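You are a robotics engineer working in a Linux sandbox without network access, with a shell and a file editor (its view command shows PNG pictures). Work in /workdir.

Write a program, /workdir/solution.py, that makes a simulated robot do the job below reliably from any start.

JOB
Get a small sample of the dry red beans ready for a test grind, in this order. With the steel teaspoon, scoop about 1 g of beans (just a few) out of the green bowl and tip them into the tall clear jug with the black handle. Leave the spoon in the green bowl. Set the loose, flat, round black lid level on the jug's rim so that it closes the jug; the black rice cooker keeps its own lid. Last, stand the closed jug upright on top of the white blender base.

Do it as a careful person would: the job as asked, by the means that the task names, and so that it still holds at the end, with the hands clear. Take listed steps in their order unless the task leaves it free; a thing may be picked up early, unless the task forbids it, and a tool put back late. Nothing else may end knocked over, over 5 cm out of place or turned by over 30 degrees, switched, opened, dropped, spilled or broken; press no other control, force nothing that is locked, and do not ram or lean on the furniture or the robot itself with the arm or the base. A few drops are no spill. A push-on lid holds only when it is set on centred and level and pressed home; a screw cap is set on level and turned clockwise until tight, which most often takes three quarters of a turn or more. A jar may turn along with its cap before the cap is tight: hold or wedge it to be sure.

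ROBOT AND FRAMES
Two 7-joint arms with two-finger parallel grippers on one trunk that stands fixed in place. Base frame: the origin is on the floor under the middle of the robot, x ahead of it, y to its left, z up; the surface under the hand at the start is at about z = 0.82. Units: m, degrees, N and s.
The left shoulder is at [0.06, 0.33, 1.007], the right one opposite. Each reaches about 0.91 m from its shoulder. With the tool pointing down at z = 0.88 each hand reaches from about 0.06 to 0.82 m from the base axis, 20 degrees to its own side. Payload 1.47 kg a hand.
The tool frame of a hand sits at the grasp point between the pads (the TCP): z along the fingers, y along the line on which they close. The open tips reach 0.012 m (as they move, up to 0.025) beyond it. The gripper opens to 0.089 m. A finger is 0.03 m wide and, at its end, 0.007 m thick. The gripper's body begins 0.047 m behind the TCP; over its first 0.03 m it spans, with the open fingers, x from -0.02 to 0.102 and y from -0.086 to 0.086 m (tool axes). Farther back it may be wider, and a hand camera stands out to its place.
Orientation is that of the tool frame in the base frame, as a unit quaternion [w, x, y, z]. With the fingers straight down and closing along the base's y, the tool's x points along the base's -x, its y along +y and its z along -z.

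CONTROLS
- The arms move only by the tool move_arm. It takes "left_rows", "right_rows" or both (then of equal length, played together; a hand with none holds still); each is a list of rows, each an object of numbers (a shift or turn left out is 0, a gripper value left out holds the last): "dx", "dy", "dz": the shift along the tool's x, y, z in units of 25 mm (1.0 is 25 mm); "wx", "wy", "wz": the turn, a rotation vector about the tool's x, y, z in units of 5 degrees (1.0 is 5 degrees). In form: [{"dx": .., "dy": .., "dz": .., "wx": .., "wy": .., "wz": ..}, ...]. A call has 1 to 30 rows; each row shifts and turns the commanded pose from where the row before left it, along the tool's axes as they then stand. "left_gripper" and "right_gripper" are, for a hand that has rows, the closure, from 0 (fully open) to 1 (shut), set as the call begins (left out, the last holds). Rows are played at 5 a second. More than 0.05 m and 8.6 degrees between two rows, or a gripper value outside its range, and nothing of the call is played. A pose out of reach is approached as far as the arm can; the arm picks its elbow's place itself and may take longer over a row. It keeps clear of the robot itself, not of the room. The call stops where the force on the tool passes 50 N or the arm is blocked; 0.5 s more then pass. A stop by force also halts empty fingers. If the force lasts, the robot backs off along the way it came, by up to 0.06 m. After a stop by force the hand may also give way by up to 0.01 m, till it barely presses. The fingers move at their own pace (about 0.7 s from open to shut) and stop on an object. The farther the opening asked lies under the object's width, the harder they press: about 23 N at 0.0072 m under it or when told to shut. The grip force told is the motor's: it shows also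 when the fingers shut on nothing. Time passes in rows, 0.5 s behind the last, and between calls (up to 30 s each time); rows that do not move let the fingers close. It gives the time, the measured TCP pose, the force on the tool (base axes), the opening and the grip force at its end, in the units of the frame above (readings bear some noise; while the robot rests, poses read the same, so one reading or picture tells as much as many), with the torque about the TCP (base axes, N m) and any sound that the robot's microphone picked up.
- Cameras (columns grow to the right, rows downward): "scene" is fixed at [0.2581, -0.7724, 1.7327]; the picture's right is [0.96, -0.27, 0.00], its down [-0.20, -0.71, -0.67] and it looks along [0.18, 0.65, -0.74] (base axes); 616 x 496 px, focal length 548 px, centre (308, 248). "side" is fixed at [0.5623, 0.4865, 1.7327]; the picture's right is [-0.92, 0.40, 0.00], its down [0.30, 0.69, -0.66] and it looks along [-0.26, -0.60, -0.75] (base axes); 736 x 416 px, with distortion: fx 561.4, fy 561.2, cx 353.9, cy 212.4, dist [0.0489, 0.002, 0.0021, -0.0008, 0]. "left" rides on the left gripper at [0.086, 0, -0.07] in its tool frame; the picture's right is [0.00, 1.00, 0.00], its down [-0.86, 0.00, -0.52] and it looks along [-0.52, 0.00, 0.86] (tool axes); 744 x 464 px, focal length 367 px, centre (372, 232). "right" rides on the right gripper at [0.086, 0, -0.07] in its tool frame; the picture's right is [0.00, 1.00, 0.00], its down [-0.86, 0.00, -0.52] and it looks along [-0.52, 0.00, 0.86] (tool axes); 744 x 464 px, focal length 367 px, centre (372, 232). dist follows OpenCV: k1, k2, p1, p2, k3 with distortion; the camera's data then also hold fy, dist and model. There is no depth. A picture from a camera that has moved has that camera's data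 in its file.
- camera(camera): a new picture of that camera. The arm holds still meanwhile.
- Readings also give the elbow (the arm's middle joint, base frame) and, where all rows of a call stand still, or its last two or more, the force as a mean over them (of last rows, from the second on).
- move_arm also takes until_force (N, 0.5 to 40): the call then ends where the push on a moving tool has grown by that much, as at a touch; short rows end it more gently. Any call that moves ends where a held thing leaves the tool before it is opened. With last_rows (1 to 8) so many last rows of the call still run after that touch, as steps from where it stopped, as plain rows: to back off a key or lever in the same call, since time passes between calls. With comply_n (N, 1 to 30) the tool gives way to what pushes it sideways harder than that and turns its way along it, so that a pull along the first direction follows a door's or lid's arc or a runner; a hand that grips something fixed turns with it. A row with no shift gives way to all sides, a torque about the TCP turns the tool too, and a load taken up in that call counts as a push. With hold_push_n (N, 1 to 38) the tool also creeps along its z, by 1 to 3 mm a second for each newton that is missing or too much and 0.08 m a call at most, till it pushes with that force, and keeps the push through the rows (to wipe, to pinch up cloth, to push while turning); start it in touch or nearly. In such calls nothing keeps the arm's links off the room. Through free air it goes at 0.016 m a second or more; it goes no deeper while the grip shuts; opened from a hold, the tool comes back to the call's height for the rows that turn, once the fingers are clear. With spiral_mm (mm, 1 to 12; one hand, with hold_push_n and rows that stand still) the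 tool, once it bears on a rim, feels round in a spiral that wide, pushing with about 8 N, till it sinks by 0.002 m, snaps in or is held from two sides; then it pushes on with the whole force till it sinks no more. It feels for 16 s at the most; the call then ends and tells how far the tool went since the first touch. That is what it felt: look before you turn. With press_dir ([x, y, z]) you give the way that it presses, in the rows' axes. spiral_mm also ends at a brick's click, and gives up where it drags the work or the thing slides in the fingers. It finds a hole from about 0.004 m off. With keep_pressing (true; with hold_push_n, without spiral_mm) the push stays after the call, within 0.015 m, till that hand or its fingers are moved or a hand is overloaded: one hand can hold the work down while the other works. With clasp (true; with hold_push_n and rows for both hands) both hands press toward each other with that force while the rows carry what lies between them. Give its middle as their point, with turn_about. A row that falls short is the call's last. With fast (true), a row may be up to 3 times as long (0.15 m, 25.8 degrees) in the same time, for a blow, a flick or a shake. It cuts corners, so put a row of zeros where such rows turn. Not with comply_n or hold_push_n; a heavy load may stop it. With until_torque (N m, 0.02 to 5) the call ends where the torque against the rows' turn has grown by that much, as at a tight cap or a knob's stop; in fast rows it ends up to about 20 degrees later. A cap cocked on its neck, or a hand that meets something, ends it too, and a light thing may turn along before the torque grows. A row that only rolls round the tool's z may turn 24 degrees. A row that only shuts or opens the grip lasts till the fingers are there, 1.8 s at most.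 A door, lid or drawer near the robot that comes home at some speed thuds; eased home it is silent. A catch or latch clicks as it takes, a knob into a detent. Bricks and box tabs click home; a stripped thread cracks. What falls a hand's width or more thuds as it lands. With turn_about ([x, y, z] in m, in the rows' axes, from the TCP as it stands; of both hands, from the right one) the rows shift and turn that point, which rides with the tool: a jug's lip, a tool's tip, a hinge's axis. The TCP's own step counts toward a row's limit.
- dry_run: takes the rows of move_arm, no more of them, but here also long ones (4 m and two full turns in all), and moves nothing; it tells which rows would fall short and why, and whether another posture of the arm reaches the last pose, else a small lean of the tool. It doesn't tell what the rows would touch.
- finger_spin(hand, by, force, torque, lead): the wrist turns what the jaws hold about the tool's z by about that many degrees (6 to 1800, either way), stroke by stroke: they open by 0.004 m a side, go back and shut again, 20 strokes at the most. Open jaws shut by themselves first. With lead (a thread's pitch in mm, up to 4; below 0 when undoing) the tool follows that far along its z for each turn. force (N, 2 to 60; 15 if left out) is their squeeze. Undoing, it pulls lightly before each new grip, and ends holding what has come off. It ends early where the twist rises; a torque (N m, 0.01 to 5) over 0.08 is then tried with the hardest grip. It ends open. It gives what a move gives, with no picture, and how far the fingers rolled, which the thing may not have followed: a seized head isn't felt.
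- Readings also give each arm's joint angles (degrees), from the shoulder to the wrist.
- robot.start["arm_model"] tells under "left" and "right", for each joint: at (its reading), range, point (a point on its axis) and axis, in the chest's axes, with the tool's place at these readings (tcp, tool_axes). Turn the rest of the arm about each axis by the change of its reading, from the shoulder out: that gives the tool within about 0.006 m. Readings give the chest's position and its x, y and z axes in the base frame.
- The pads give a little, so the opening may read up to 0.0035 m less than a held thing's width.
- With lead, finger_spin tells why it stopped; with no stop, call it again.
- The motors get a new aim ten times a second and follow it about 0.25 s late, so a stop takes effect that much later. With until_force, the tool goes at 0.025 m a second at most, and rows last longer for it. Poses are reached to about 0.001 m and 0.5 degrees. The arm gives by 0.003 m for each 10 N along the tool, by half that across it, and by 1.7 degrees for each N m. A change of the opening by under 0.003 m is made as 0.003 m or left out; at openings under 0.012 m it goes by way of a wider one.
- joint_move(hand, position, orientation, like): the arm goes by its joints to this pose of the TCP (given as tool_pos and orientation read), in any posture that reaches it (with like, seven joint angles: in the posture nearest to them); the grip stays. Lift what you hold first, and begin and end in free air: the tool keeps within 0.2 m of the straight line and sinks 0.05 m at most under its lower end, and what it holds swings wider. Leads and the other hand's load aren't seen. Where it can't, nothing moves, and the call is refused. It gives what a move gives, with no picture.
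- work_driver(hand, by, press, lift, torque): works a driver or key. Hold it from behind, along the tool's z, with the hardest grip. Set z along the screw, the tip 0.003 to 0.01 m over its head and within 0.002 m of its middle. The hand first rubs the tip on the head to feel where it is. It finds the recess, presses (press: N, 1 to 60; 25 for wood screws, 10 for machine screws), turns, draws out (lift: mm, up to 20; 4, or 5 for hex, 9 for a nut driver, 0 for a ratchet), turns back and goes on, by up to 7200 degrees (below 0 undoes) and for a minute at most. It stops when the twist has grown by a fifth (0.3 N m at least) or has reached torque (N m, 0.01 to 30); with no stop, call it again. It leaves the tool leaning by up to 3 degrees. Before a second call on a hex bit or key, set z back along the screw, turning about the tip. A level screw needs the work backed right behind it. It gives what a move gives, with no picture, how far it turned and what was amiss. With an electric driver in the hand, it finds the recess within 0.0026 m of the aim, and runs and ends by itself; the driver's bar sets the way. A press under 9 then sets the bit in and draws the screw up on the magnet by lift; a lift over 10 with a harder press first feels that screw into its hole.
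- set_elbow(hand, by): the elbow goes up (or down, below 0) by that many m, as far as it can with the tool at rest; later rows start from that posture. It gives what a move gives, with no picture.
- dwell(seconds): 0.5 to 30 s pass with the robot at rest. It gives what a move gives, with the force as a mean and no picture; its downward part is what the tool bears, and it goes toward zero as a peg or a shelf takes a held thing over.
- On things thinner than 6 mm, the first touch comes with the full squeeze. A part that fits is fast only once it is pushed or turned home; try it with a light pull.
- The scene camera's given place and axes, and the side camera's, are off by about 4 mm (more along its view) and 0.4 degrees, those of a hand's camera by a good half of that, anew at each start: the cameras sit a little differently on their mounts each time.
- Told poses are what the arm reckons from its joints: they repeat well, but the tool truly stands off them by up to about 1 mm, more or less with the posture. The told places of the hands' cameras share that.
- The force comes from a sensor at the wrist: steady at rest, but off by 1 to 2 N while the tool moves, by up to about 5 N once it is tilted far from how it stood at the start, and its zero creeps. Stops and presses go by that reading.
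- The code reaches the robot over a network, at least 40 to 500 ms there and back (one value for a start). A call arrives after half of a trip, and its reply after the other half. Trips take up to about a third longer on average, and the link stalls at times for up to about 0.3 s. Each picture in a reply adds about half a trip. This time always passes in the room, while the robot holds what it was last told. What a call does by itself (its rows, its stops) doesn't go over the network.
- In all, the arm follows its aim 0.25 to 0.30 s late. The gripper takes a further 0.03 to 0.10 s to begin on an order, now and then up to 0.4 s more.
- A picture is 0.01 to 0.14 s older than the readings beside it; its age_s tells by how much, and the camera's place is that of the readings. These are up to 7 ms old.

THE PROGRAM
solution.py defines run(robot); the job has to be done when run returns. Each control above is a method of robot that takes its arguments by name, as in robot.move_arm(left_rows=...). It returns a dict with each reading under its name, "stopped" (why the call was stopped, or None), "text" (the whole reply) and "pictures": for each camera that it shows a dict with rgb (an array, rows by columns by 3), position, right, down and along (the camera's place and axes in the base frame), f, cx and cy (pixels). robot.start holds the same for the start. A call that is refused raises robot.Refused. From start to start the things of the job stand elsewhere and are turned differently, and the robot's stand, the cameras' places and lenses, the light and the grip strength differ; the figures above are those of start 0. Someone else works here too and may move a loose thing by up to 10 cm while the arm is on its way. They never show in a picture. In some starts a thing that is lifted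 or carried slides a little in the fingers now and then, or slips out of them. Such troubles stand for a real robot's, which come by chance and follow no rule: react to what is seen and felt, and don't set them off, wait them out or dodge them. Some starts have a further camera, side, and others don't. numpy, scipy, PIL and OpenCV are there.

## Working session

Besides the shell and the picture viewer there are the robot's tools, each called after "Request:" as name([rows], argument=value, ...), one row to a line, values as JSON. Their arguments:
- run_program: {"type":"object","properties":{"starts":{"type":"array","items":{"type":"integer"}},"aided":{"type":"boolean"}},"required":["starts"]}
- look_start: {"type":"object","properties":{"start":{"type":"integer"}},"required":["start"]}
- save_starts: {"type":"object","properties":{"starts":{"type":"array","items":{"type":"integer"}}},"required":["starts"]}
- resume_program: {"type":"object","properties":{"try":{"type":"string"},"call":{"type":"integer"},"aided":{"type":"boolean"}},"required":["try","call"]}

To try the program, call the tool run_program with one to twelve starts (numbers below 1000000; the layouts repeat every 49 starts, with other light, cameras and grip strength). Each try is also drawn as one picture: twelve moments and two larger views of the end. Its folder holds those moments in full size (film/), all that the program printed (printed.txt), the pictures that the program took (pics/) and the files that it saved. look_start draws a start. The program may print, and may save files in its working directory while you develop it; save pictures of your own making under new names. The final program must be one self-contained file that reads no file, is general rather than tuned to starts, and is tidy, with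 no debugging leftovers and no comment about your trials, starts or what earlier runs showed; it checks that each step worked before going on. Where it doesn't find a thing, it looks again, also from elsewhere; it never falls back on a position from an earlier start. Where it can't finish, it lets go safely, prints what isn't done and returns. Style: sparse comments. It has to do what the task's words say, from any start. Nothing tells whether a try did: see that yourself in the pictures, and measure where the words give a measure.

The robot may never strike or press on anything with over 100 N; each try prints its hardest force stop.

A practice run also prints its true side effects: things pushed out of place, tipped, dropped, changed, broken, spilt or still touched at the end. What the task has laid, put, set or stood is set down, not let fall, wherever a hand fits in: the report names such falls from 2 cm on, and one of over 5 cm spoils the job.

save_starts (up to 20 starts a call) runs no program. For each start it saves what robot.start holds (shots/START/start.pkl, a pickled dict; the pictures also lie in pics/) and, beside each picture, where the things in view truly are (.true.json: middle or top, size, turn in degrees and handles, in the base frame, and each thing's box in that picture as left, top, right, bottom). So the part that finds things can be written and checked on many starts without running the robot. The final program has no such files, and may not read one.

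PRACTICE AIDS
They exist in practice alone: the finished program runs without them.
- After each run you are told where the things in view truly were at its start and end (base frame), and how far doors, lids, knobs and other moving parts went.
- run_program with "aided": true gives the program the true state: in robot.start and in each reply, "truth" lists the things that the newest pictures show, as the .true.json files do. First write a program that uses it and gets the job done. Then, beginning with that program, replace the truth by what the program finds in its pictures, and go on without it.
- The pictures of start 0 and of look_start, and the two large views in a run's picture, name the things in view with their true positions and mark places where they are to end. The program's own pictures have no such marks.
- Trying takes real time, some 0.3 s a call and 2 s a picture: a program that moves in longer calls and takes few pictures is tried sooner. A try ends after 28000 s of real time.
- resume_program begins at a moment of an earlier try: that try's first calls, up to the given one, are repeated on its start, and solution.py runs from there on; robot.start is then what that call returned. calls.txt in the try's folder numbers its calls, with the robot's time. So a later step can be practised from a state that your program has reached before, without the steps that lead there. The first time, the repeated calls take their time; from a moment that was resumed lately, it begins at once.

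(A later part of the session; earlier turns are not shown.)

```bash
cd /workdir && cat src/d_see.py
```

```text
# ---------------------------------------------------------------- pictures

def ramp(value, zero, one):
    return np.clip((value - zero) / (one - zero), 0, 1)


def box(xs, ys, zs):
    return np.array([[x, y, z] for x in xs for y in ys for z in zs])


def finger_boxes(opening):
    tip, y = finger_tip(opening), opening / 2
    knuckle = box((-0.016, 0.016), (y + 0.002, y + 0.022), (tip - 0.06, tip - 0.038))
    one = [box((-0.015, 0.015), (y, y + 0.007), (tip - 0.045, tip)), box((-0.01, 0.01), (y, y + 0.0135), (tip - 0.05, tip - 0.008)),
           np.r_[knuckle, box((-0.014, 0.014), (0.01, 0.054 + 0.39 * opening), (-0.05, -0.045))]]
    return [corners * [1, side, 1] for corners in one for side in (-1, 1)]


class Picture:
    """A hand camera's picture as maps of colour classes; what the fingers hide or the picture misses reads as NaN."""

    def __init__(self, data, opening, offset=np.zeros(3), balls=None):
        self.axes = Rotation.from_matrix(np.array([data["right"], data["down"], data["along"]]).T).as_matrix()
        tool = self.axes @ CAMERA_AXES.T
        self.tool = np.array(data["position"]) - tool @ CAMERA_AT, tool
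        self.eye = np.array(data["position"]) + tool @ offset
        self.f, self.centre = data["f"], np.array([data["cx"], data["cy"]]) - 0.5
        self.opening, self.balls = opening, balls or {}
        rgb = cv2.GaussianBlur(np.asarray(data["rgb"], np.float32), (0, 0), 0.7)
        hidden = np.zeros(rgb.shape[:2], np.uint8)
        for corners in finger_boxes(opening):
            cv2.fillConvexPoly(hidden, cv2.convexHull(self.pixels(self.tool[0] + corners @ tool.T).astype(np.int32)), 1)
        hidden = cv2.dilate(hidden, np.ones((5, 5), np.uint8)) > 0
        self.maps = self.classes(rgb)
        unmasked = {"finger": 1 - ramp(self.maps["light"], 0.3, 0.9), "bare": self.maps["rgb"].copy()}
        for image in self.maps.values():
            image[hidden] = np.nan
        self.maps.update(unmasked)

    @staticmethod
    def classes(rgb):
        r, g, b = np.moveaxis(rgb, 2, 0)
        warm, yellow = (r - g) / (r + g + 12), (g - b) / (g + b + 12)
        wood = (warm > 0.15) & (yellow > 0.05)
        scale = float(np.clip(np.median(r[wood]), 85, 200)) if wood.mean() > 0.05 else 120.0
        light, chroma = rgb.max(2) / scale, np.maximum(np.abs(warm), 0.7 * np.abs(yellow))
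        grey = ramp(chroma, 0.19, 0.08)
        pale = (b + 0.5 * g) / scale
        return {"rgb": rgb / scale, "light": light, "grey": grey, "pale": pale, "wood": wood.astype(np.float32),
                "lines": ramp(cv2.morphologyEx(pale, cv2.MORPH_TOPHAT, np.ones((7, 7))), 0.03, 0.15),
                "black": ramp(np.ptp(rgb, axis=2) / scale, 0.22, 0.11) * ramp(light, 1.0, 0.6),
                "slate": ramp(chroma, 0.17, 0.07) * ramp(light, 1.1, 0.7),
                "white": ramp(chroma, 0.13, 0.07) * ramp(light, 0.55, 0.85),
                "green": ramp((g - np.maximum(r, b)) / (g + 20), 0.03, 0.13),
                "yellow": ramp(yellow - 1.4 * warm, 0.0, 0.12) * ramp(warm, -0.05, 0.0) * ramp(yellow, 0.1, 0.2),
                "blue": ramp((b - r) / (b + r + 20), 0.08, 0.2) * ramp((b - g) / (b + g + 20), 0, 0.05),
                "red": ramp(warm, 0.36, 0.44) * ramp(light, 0.4, 0.6)}

    def pixels(self, points):
        c = (points - self.eye) @ self.axes
        return np.where(c[..., 2:] > 0.005, self.centre + self.f * c[..., :2] / np.maximum(c[..., 2:], 0.005), -9e3).clip(-9e3, 9e3)

    def read(self, name, points):
        image = self.maps[name]
        where = self.pixels(points).astype(np.float32).reshape(len(points), -1, 2)
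        values = cv2.remap(image, where, None, cv2.INTER_LINEAR, borderValue=(np.nan,) * 4)
        return values.reshape(points.shape[:-1] + image.shape[2:])

    def edges(self, kind, points, normals, reach):
        """For each point: how far along its normal the edge of that kind lies, and how clear it is (NaN: out of sight)."""
        pixel = (np.linalg.norm(points - self.eye, axis=1) / self.f)[:, None]
        spread = np.linspace(-1, 1, 41)
        offsets = spread * (reach + 1.5 * pixel)
        look = lambda name, shift: self.read(name, points[:, None] + (offsets + shift)[..., None] * normals[:, None])
        if kind == "ridge":
            wide = 0.0022 + 1.5 * pixel
            clear = response = (look("pale", 0) - np.maximum(look("pale", -wide), look("pale", wide))) / 0.12
        else:
            colours = "bare" if kind == "finger" else "rgb"
            jump = np.abs(look(colours, -pixel) - look(colours, pixel)).sum(2)
            clear = ramp(jump, 0.03, 0.15) * (3 * jump if kind == "any" else 1.5 * (look(kind, -2.2 * pixel) - look(kind, 2.2 * pixel)))
            response = np.clip(clear, 0, 0.7) * np.sqrt(jump)
        response = np.nan_to_num(response).clip(0) * (1 - 0.4 * spread ** 2)
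        rows, best = np.arange(len(points)), response.argmax(1)
        near = np.abs(offsets - offsets[rows, best, None]) <= np.maximum(1.2 * pixel, 0.06 * reach)
        weight = near * (response - 0.6 * response.max(1, keepdims=True)).clip(0) + 1e-9
        found = np.nan_to_num(clear[rows, best]).clip(0, 1)
        return (weight * offsets).sum(1) / weight.sum(1), np.where(np.isnan(clear[:, 20]), np.nan, found)


# ---------------------------------------------------------------- shapes: edges to expect, in a thing's own frame

def along_curve(points, tangents, eye):
    normals = np.cross(points - eye, tangents)
    return points, normals / np.linalg.norm(normals, axis=-1, keepdims=True)


def outline(profile, eye, count=60):
    """Silhouette of a round body given by rings of (radius, height)."""
    out = heading(np.arange(count) * 360.0 / count)
    radius, height = np.array(profile).T
    ring = np.argmax((radius - (out @ eye)[:, None]) / np.maximum(eye[2] - height, 1e-4), 1)
    return along_curve(radius[ring, None] * out + height[ring, None] * UP, np.cross(UP, out), eye)


def resampled(corners, count):
    corners = np.array(corners, float)
    length = np.r_[0, np.cumsum(np.linalg.norm(np.diff(corners, axis=0), axis=1))]
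    points = np.stack([np.interp(np.linspace(0, length[-1], count + 1), length, c) for c in corners.T], 1)
    steps = np.diff(points, axis=0)
    return points[:-1] + steps / 2, steps / np.linalg.norm(steps, axis=1, keepdims=True)


def handle_edges(eye):
    middle, tangents = resampled([(r, 0, z) for r, z in HANDLE_LINE], 30)
    rays = (middle - eye) / np.linalg.norm(middle - eye, axis=1, keepdims=True)
    middle, across = along_curve(middle, tangents, eye)
    use = np.abs(np.sum(rays * tangents, 1)) < 0.95
    normals = np.r_[across[use], -across[use]]
    return np.tile(middle[use], (2, 1)) + HANDLE_BAR * normals, normals


def spoon_edges(eye):
    x, half, z = np.array(SPOON_SHAPE).T
    return [("grey", *along_curve(*resampled(np.r_[np.c_[x, -half, z], np.c_[x, half, z][::-1], [[x[0], -half[0], z[0]]]], 110), eye))]


def finger_edges(opening, eye):
    tip, y = finger_tip(opening), opening / 2
    lines = [[(0.016, y + 0.007, tip - 0.03), (0.016, y + 0.007, tip - 0.004)], [(0.0153, y + 0.006, tip - 0.001), (0.0153, y + 0.003, tip - 0.001)],
             [(0.012, y, tip - 0.0004), (-0.01, y, tip - 0.0004)], [(-0.014, y, tip - 0.004), (-0.014, y, tip - 0.03)]]
    points, tangents = map(np.concatenate, zip(*[resampled(line, count) for line, count in zip(lines, (12, 5, 12, 12))]))
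    mirror = np.array([1, -1, 1])
    return [("finger", *along_curve(np.r_[points, points * mirror], np.r_[tangents, -tangents * mirror], eye))]


def jug_edges(eye, closed=False, handle=True):
    points, normals = outline([COLLAR], eye, 36)
    near = points[:, :2] @ eye[:2] > 0.04 * COLLAR[0] + 0.5 * COLLAR[0] * np.hypot(*eye[:2])
    edges = [("black", points[near], normals[near])] if near.any() else []
    if closed:
        edges += [("slate", *outline([(r, z + LID_SEAT) for r, z in LID_SHAPE], eye))]
    else:
        edges += [("ridge", *outline([RIM], eye, 72)), ("any", *outline([CONE], eye, 24))]
    return edges + [("black", *handle_edges(eye))] * handle


EDGES = {"bowl": lambda eye: [("green", *outline(BOWL_SHAPE, eye))],
         "lid": lambda eye: [("slate", *outline(LID_SHAPE, eye))],
         "base": lambda eye: [("white", *outline(BASE_SHAPE, eye, 48)), ("black", *outline([DRIVE], eye, 24))],
         "spoon": spoon_edges, "jug": jug_edges, "closed jug": lambda eye: jug_edges(eye, True),
         "cooker": lambda eye: [("black", *outline(COOKER_SHAPE, eye))],
         **{colour: lambda eye, c=colour: [(c, *outline([(MUG_R - 0.002, 0.003), (MUG_R, MUG_H)], eye, 40))] for colour in MUGS}}


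def screened(points, eye, posts, balls):
    """Which points the eye cannot see for upright cylinders or balls."""
    rays, hit = (eye - points)[:, None], np.zeros(len(points), bool)
    if len(posts):
        posts = np.asarray(posts)
        away = posts[:, :2] - points[:, None, :2]
        low, high = ((posts[:, k] - points[:, 2:]) / np.maximum(rays[..., 2], 1e-6) for k in (3, 4))
        t = np.sum(away * rays[..., :2], 2) / (np.sum(rays[..., :2] ** 2, 2) + 1e-9)
        t = np.minimum(np.maximum(t, low.clip(0)), high.clip(0, 1))
        hit |= ((np.linalg.norm(away - t[..., None] * rays[..., :2], axis=2) < posts[:, 2]) & (high > 0) & (low < 1)).any(1)
    if len(balls):
        away = balls[:, :3] - points[:, None]
        t = (np.sum(away * rays, 2) / np.sum(rays ** 2, 2)).clip(0, 1)
        hit |= (np.linalg.norm(away - t[..., None] * rays, axis=2) < balls[:, 3]).any(1)
    return hit


def fit(edges, pose, pictures, freedom, reaches, screens=None, pivot=np.zeros(3)):
    """Move a shape onto its edges in pictures. Freedom: how far it may shift, and turn about the pivot, in its own axes.

    Returns the pose, the share of its edges in sight that were found, and the share in sight.
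    """
    (p, r), freedom, moved = pose, np.array(freedom, float), np.zeros(6)
    for reach in reaches:
        rows = []
        for picture in pictures:
            for kind, points, normals in edges(r.T @ (picture.eye - p)):
                world = p + points @ r.T
                miss, clear = picture.edges(kind, world, normals @ r.T, reach)
                if screens:
                    clear[screened(world, picture.eye, *screens(picture))] = np.nan
                noise = 0.0003 + 0.0035 * np.linalg.norm(world - picture.eye, axis=1)
                rows.append(np.c_[normals, np.cross(points - pivot, normals), miss, clear, noise])
        rows = np.concatenate(rows)
        in_sight = ~np.isnan(rows[:, 7])
        if in_sight.sum() < 8:
            return (p, r), 0.0, 0.0
        slope, (miss, clear, noise), step = rows[in_sight, :6] * freedom, rows[in_sight, 6:].T, np.zeros(6)
        for scale in (1.0, 0.5, 0.25, 0.25):
            weight = 0.2 * clear / (1 + ((miss - slope @ step) / (scale * reach + 0.5 * noise)) ** 2) ** 2 / noise ** 2
            step = np.linalg.solve(slope.T * weight @ slope + np.eye(6), slope.T * weight @ miss - moved)
        moved += step
        twist = Rotation.from_rotvec((freedom * step)[3:]).as_matrix()
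        p, r = compose((p, r), ((freedom * step)[:3] + pivot - twist @ pivot, twist))
    found = (clear > 0.3) & (np.abs(miss - slope @ step) < 0.0004 + noise)
    return (p, r), float(found.mean()), float(in_sight.mean())


def camera_offset(picture):
    """How far a hand's camera sits off its told place, as the fingers in its picture tell, and how well they do."""
    (p, r), found, _ = fit(lambda eye: finger_edges(picture.opening, eye), picture.tool, [picture],
                           (0.003, 0.003, 0.003, 0, 0, 0), (0.006, 0.003, 0.0015, 0.0005, 0.0003))
    return r.T @ (picture.tool[0] - p), found




def beans_in_spoon(picture, spoon):
    """Count what has a bean's colour and outline; the beans' images in the steel are a deeper red and shapeless."""
    cell = 0.0004
    plane = np.stack(np.meshgrid(np.arange(0.016, 0.08, cell), np.arange(-0.02, 0.02, cell), [0.006], indexing="ij"), -1)[:, :, 0]
    rgb = np.nan_to_num(picture.read("rgb", spoon[0] + plane @ spoon[1].T))
    x, half, _ = np.array(SPOON_SHAPE).T
    inside = np.interp(plane[..., 0], x, half, right=0) - np.abs(plane[..., 1])
    rgb = rgb / (np.percentile(rgb[inside > 0, 1], 90) + 0.01)
    r, g, b = np.moveaxis(rgb, 2, 0)
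    warm = (r - g) / (r + g + 0.03)
    coloured = (ramp(warm, 0.1, 0.22) * ramp(warm, 0.7, 0.55) * ramp(g, 0.06, 0.12) * ramp((g - b) / (np.abs(r - b) + 0.02), 0.42, 0.3)).astype(np.float32)
    slopes = np.stack(np.gradient(np.log(rgb + 0.06), axis=(0, 1)), -1)
    rims = {a: cv2.dilate(ramp(np.abs(slopes @ heading(a)[:2]).sum(2), 0.1, 0.45), np.ones((2, 2))) for a in range(0, 180, 15)}
    span = np.stack(np.meshgrid(*[np.arange(-16, 17) * cell] * 2, indexing="ij"), -1)
    shapes, outlined = [], []
    for yaw in rims:
        axes = attitude(yaw)[:2, :2]
        shapes.append((np.linalg.norm(span @ axes / BEAN * 2, axis=2) < 1).astype(np.float32))
        around = heading(np.arange(0, 360, 15))[:, :2]
        spots, normals = (around * BEAN / 2) @ axes.T / cell, (around / BEAN) @ axes.T
        outlined.append(np.mean([np.roll(rims[round(bearing(n) / 15) % 12 * 15], -spot.round().astype(int), (0, 1)) for spot, n in zip(spots, normals)], 0))
    outlined = np.array(outlined) * ramp(inside, 0.0005, 0.004)
    BEANMAP(coloured, rgb * 1.6)  #DEV
    for count in range(12):
        score = np.array([cv2.filter2D(coloured, -1, shape / shape.sum()) for shape in shapes]).clip(0) * outlined
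        which, row, column = np.unravel_index(score.argmax(), score.shape)
        BEANMAP(score.max(), (which, row, column))  #DEV
        if score.max() < 0.36:
            break
        middle = np.zeros_like(coloured)
        middle[row, column] = 1
        coloured[cv2.filter2D(middle, -1, shapes[which]) > 0.5] = -0.5
    return count
```

```bash
cd /workdir && cat src/e_find.py src/f_rig.py
```

```text
# ---------------------------------------------------------------- finding things

CELL = 0.0025
GRID = np.stack(np.meshgrid(np.arange(0.1, 1.05, CELL), np.arange(-0.65, 0.6, CELL), [TABLE], indexing="ij"), -1)[:, :, 0]


def stencil(inside, around):
    return (inside / inside.sum() - around / max(around.sum(), 1)).astype(np.float32)


def round_stencil(inner, outer, margin):
    span = np.arange(-60, 61) * CELL
    r = np.hypot(span, span[:, None])
    inside = (r >= inner) & (r <= outer)
    return stencil(inside, ~inside & (r >= inner - margin) & (r <= outer + margin))


def spoon_stencil(yaw):
    span = np.arange(-34, 35) * CELL
    along, across = np.moveaxis(np.stack(np.meshgrid(span, span, indexing="ij"), -1) @ attitude(yaw)[:2, :2], 2, 0)
    x, half, _ = np.array(SPOON_SHAPE).T
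    beyond = np.maximum(np.abs(across) - np.interp(along, x, half), np.abs(along) - x[-1])
    return stencil((beyond < 0) / np.interp(along, x, half + 0.004), (beyond > 0.003) & (beyond < 0.01))


def marks(name):
    """What gives a thing away from afar: (class, height, stencil) for each turn that it may have."""
    if name == "spoon":
        return {yaw: [("grey", 0.007, spoon_stencil(yaw))] for yaw in range(0, 360, 8)}
    return {0: {"bowl": [("green", 0.05, round_stencil(0, BOWL_R, 0.02))],
                "lid": [("slate", 0.02, round_stencil(0, LID_R, 0.015))],
                "base": [("white", 0.09, round_stencil(0, 0.075, 0.04)), ("white", 0.012, round_stencil(0, BASE_R, 0.02)),
                         ("black", BASE_H, round_stencil(0, DRIVE[0], 0.015))],
                "jug": [("lines", JUG_H, round_stencil(RIM[0] - 0.002, RIM[0] + 0.002, 0.006)), ("grey", CONE[1], round_stencil(0, 0.04, 0.04))],
                "closed jug": [("slate", LID_SEAT + 0.02, round_stencil(0, LID_R, 0.015))],
                "cooker": [("black", 0.17, round_stencil(0, COOKER_R, 0.03)), ("black", 0.03, round_stencil(0, COOKER_R - 0.01, 0.03))],
                }.get(name) or [(name, 0.09, round_stencil(0, MUG_R, 0.02)), (name, 0.01, round_stencil(0, MUG_R, 0.02))]}


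def likely_places(name, picture, height, near=None, count=4):
    laid, scores, turns = {}, [], marks(name)
    for signs in turns.values():
        for kind, level, _ in signs:
            if (kind, level) not in laid:
                view = np.nan_to_num(picture.read(kind, GRID + (height + level) * UP))
                laid[kind, level] = cv2.morphologyEx(view, cv2.MORPH_TOPHAT, np.ones((15, 15))) if name == "spoon" else view
        scores.append(sum(cv2.filter2D(laid[kind, level], -1, kernel) for kind, level, kernel in signs))
    score, yaws = np.max(scores, 0), np.array(list(turns))[np.argmax(scores, 0)]
    if near is not None:
        score[np.linalg.norm(GRID[..., :2] - near[:2], axis=2) > 0.15] = 0
    for _ in range(count):
        cell = np.unravel_index(score.argmax(), score.shape)
        if score[cell] < 0.15:
            break
        yield GRID[cell] + height * UP, attitude(yaws[cell])
        score[np.linalg.norm(GRID - GRID[cell], axis=2) < 0.025] = 0


def handle_turn(kind, line, p, picture):
    """The turn at which a handle, a line of (radius, height), shows best against what is beside it."""
    yaws = np.arange(0.0, 360.0, 3.0)
    radius, _, height = resampled([(r, 0, z) for r, z in line], 16)[0].T
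    points = p + radius[:, None] * heading(yaws)[:, None] + height[:, None] * UP
    aside = 0.013 * along_curve(points, np.gradient(points, axis=1), picture.eye)[1]
    on, one, other = (picture.read(kind, points + k * aside) for k in (0, 1, -1))
    return attitude(yaws[np.argmax(np.nan_to_num(on - 0.4 * (one + other)).mean(1))])


def posts_of(name, pose):
    (x, y, z), out = pose[0], pose[1][:, 0]
    rings = {"spoon": [(d, 0.012, 0, 0.014) for d in (-0.055, -0.02, 0.02, 0.05)],
             "bowl": [(0, BOWL_R, 0, BOWL_H)],
             "lid": [(0, LID_R, 0, 0.022), (0, KNOB_R, 0, LID_H)],
             "base": [(0, BASE_R, 0, BASE_H), (0, 0.12, 0.05, 0.115)],
             "cooker": [(0, COOKER_R + 0.03, 0, COOKER_H), (0, 0.06, 0, 0.25)],
             "jug": JUG_POSTS,
             "closed jug": JUG_POSTS + [(0, LID_R, JUG_H, JUG_H + 0.01), (0, KNOB_R, JUG_H, LID_SEAT + LID_H)],
             }.get(name, [(0, MUG_R + 0.002, 0, MUG_H), (0.05, 0.011, 0.015, 0.085), (0.068, 0.011, 0.025, 0.08)])
    return [[x + d * out[0], y + d * out[1], radius, z + bottom, z + top] for d, radius, bottom, top in rings]


class Counter:
    """Where the things stand, how surely that is known, and which of them were not where they were last seen."""

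    HANDLES = {"jug": ("black", HANDLE_LINE), "closed jug": ("black", HANDLE_LINE), **{c: (c, MUG_HANDLE) for c in MUGS}}
    ENOUGH = {"base": 0.5, "jug": 0.5, "closed jug": 0.55, "cooker": 0.25}

    def __init__(self):
        self.poses, self.doubt, self.missing, self.extra = {}, {}, set(), {}
        self.wall = 0.78

    def posts(self):
        return {name: posts_of(name, pose) for name, pose in self.poses.items()} | self.extra

    def forget(self, name):
        self.missing.discard(name)
        return self.poses.pop(name, None)

    def screens(self, name, picture):
        posts = [p for other, posts in self.posts().items() if other not in (name, "spoon") for p in posts]
        return posts, np.concatenate([np.zeros((0, 4))] + [b for other, b in picture.balls.items() if other != name])

    def refit(self, name, pose, picture, reaches=(0.012, 0.007, 0.004, 0.002, 0.001)):
        freedom = 0.03, 0.03, 0, 0, 0, 0.3 if name in ("spoon", "jug", "closed jug") else 0
        pose, found, in_sight = fit(EDGES[name], pose, [picture], freedom, reaches, functools.partial(self.screens, name))
        return pose, found * (found >= self.ENOUGH.get(name, 0.65)), in_sight

    def search(self, name, picture, near=None):
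        best = None, 0.0, 0.0
        for p, r in likely_places(name, picture, 0.0 if near is None else near[2] - TABLE, near):
            for reaches in ((0.025, 0.015, 0.008), (0.008, 0.004, 0.003, 0.002, 0.001))[name == "spoon":]:
                if name in self.HANDLES:
                    r = handle_turn(*self.HANDLES[name], p, picture)
                (p, r), found, in_sight = self.refit(name, (p, r), picture, reaches)
            if in_sight > (0.6 if name == "spoon" else 0.4) and found * min(in_sight, 0.8) > best[1] * min(best[2], 0.8):
                best = (p, r), found, in_sight
        return best

    def note(self, name, picture, pose, found, in_sight):
        doubt = 0.0004 + 0.005 * np.linalg.norm(picture.eye - pose[0]) / (found * in_sight)
        if name in self.poses and name not in self.missing and doubt > 1.2 * self.doubt[name]:
            old = self.poses[name]
            if np.linalg.norm(pose[0] - old[0]) + 0.001 * angle_between(pose[1], old[1]) < 2 * (doubt + self.doubt[name]):
                return
        NOTE(name, self.poses.get(name), pose, found, in_sight, doubt)  #DEV
        self.poses[name], self.doubt[name] = pose, doubt
        self.missing.discard(name)

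    def measure_wall(self, pictures):
        """How far ahead the wooden top meets the wall that carries the cupboard."""
        wood = np.max([np.nan_to_num(picture.read("wood", GRID)) for picture in pictures], 0).sum(1) * CELL
        rows = np.flatnonzero(wood > 0.2)
        if len(rows):
            self.wall = max(self.wall, GRID[rows[-1], 0, 0])

    def discover(self, name, pictures):
        finds = [(picture, *self.search(name, picture)) for picture in pictures]
        best = max(finds, key=lambda f: f[2] ** 2 * min(f[3], 0.8))
        if best[2]:
            self.note(name, *best)

    def update(self, picture):
        for name in [n for n in self.poses if n not in ("cooker", *MUGS)]:
            pose, found, in_sight = self.refit(name, self.poses[name], picture)
            if found and in_sight > 0.3:
                self.note(name, picture, pose, found, in_sight)
            elif in_sight > 0.45 or name in self.missing:
                find = self.search(name, picture, self.poses[name][0])
                if find[1]:
                    self.note(name, picture, *find)
                else:
                    SAY('   missing', name, round(in_sight, 2))  #DEV
                    self.missing.add(name)


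# ---------------------------------------------------------------- the robot

def ring_of_balls(radius, height, size, count):
    return [[*(radius * out[:2]), height, size] for out in heading(np.arange(count) * 360.0 / count)]


LOADS = {"spoon": [(0.057, 0, 0.007, 0.011), (0.041, 0, 0.008, 0.014), (0.02, 0, 0.011, 0.005), (-0.03, 0, 0.005, 0.006), (-0.062, 0, 0.003, 0.006)],
         "lid": ring_of_balls(0.061, 0.013, 0.013, 20) + ring_of_balls(0.037, 0.016, 0.016, 10),
         "closed jug": ring_of_balls(0.038, 0.013, 0.013, 10) + [(0, 0, 0.06, 0.056), (0, 0, 0.11, 0.064), (0, 0, 0.16, 0.07)]
         + ring_of_balls(0.058, JUG_H, 0.017, 14)}


def other(hand):
    return HANDS[hand == "left"]


class Rig:
    """The robot's controls, its last readings and what it knows of the counter."""

    def __init__(self, robot):
        self.robot, self.state = robot, robot.start
        chest = np.array(robot.start["chest position"])
        self.chains = {hand: Chain(robot.start["arm_model"][hand], chest) for hand in HANDS}
        self.counter = Counter()
        self.offsets = {hand: np.zeros(3) for hand in HANDS}
        self.parked = {}
        self.holder = self.held = self.in_hand = None

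    def call(self, control, **arguments):
        try:
            reply = getattr(self.robot, control)(**arguments)
        except self.robot.Refused as why:
            raise Trouble(f"{control} was refused ({why})") from None
        if "left_tool_pos" in reply:
            self.state = reply
        LOG(self, control, arguments, reply)  #DEV
        return reply

    def pose(self, hand):
        w, x, y, z = self.state[hand + "_orientation"]
        return np.array(self.state[hand + "_tool_pos"]), Rotation.from_quat([x, y, z, w]).as_matrix()

    def joints(self, hand):
        return np.radians(self.state[hand + "_joint angles"])

    def opening(self, hand):
        return self.state[hand + "_gripper_width"]

    def arm_balls(self, hand, q):
        centres, radii, tcp, rot = self.chains[hand].balls(q[None])
        return np.r_[np.c_[centres[0], radii], moved_balls((tcp[0], rot[0]), hand_balls(self.opening(hand)))]

    def picture(self, hand, data=None):
        balls = {"arm": self.arm_balls(other(hand), self.joints(other(hand)))}
        if self.held:
            balls[self.held] = moved_balls(compose(self.pose(self.holder), self.in_hand), LOADS[self.held])
        data = data or self.call("camera", camera=hand)["pictures"][hand]
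        return Picture(data, self.opening(hand), self.offsets[hand], balls)

    def look(self, hand):
        """Bring the counter up to date from both hands' cameras; returns this hand's picture."""
        picture = self.picture(hand)
        self.counter.update(picture)
        self.counter.update(self.picture(other(hand)))
        return picture

    def planner(self, hand, touch=(), opening=None, load=None, ahead=False):
        """Load is a thing's name and pose in the hand; ahead reckons with the other arm as parked."""
        if load is None and hand == self.holder:
            load = self.held, self.in_hand
        balls = moved_balls(load[1], LOADS[load[0]]) if load else np.zeros((0, 4))
        rest = self.arm_balls(other(hand), self.parked[other(hand)] if ahead else self.joints(other(hand)))
        return Planner(self.chains[hand], self.counter, rest, self.opening(hand) if opening is None else opening, balls, touch)

    def move(self, hand, poses, step=0.04, degrees=8.0, **options):
        """Follow poses by rows; returns why it stopped, if it did."""
        poses = subdivide([self.pose(hand)] + list(poses), step, degrees)
        rows = []
        for (p0, r0), (p1, r1) in zip(poses, poses[1:]):
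            values = np.r_[r0.T @ (p1 - p0) / 0.025, Rotation.from_matrix(r0.T @ r1).as_rotvec(degrees=True) / 5]
            rows.append(dict(zip(("dx", "dy", "dz", "wx", "wy", "wz"), values.tolist())))
        for part in np.array_split(np.arange(len(rows)), (len(rows) + 29) // 30):
            stopped = self.call("move_arm", **{hand + "_rows": [rows[i] for i in part]}, **options)["stopped"]
            (p, r), goal = self.pose(hand), poses[part[-1] + 1]
            if stopped or np.linalg.norm(p - goal[0]) > 0.012 or angle_between(r, goal[1]) > 4:
                return stopped or "out of reach"
        return None

    def go(self, hand, *poses, **options):
        stopped = self.move(hand, poses, **options)
        if stopped:
            raise Trouble(f"the {hand} hand did not get where it should ({stopped})")

    def creep(self, hand, *poses):
        self.go(hand, *poses, step=0.01, degrees=4, until_force=4)

    def touch(self, hand, shift, force, step=0.002):
        """Move straight until something is felt; returns whether it was."""
        p, r = self.pose(hand)
        return bool(self.move(hand, [(p + shift, r)], step=step, until_force=force))

    def grip(self, hand, opening):
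        closure = float(np.clip(1 - opening / 0.089, 0, 1))
        self.call("move_arm", **{hand + "_rows": [{"dx": 0.0}], hand + "_gripper": closure})
        return self.opening(hand)

    def feel(self, hand):
        """The steady force and torque on the tool."""
        reply = self.call("dwell", seconds=0.6)
        return np.array(reply[hand + "_mean force"]), np.array(reply[hand + "_ft_torque"])

    def travel(self, hand, legs):
        """Bring the hand through free air to the first pose of the legs, in a posture from which it can follow them."""
        first = legs[0][1][0]
        for _ in range(4):
            free, now = self.planner(hand), self.joints(hand)
            goal, score = best_posture(legs, now)
            if score <= 0:
                raise Trouble(f"the {hand} arm finds no clear posture")
            direct = [self.pose(hand), first]
            if free.hand_clearance(direct) >= min(0.03, free.hand_clearance(direct[:1]), free.hand_clearance(direct[1:])) - 0.002:
                there, worst = free.follow(now[None], direct)
                if worst[0] >= min(0.5, score - 0.1, free.arm_score(now[None])[0] - 0.05) and follow_legs(legs, there)[0] >= min(0.5, 0.7 * score):
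                    return self.go(hand, first, step=0.048, degrees=8.4)
            way = free.route(now, goal)
            if way is None:
                raise Trouble(f"the {hand} arm finds no clear way")
            for q in way:
                tcp, rot = self.chains[hand].forward(q[None])[:2]
                x, y, z, w = Rotation.from_matrix(rot[0]).as_quat().tolist()
                stopped = self.call("joint_move", hand=hand, position=tcp[0].tolist(), orientation=[w, x, y, z],
                                    like=np.degrees(q).tolist())["stopped"]
                if stopped:
                    raise Trouble(f"the {hand} arm was stopped ({stopped})")
                if np.abs(self.joints(hand) - q).max() > 0.25:
                    break
            else:
                if follow_legs(legs, self.joints(hand)[None])[0] >= min(0.3, 0.5 * score):
                    return
        raise Trouble(f"the {hand} arm did not take the posture asked")

    def withdraw(self, hand):
        """Lift the hand out from among the things, by the freest way."""
        p, r = self.pose(hand)
        if p[2] > SAFE_HEIGHT - 0.015:
            return
        planner, now = self.planner(hand, ("table",)), self.joints(hand)[None]
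        asides = [0.02 * UP, -0.04 * r[:, 2], -0.09 * r[:, 2]] + [0.05 * out + 0.02 * UP for out in heading(np.arange(0, 360, 45))]
        ways = [[(p + aside, r), (np.r_[(p + aside)[:2], SAFE_HEIGHT], r)] for aside in asides]

        def freedom(way):
            poses = subdivide([(p, r)] + way, 0.01, 8)
            gaps = planner.hand_gap(np.array([q for q, _ in poses]), np.array([r] * len(poses)))
            return np.minimum(gaps - 0.015, 0).sum() + 0.1 * min(planner.follow(now, [(p, r)] + way)[1][0], 0.3)

        self.go(hand, *max(ways, key=freedom), step=0.015, until_force=8)

    def park(self, hand):
        """Wait at the side, watching the counter."""
        side = 1 if hand == "left" else -1
        pose = np.array([0.27, 0.48 * side, 1.22]), pointing(118 * side, -12)
        if np.linalg.norm(self.pose(hand)[0] - pose[0]) > 0.02:
            self.withdraw(hand)
            self.travel(hand, [(self.planner(hand), [pose])])
            self.parked[hand] = self.joints(hand)
```

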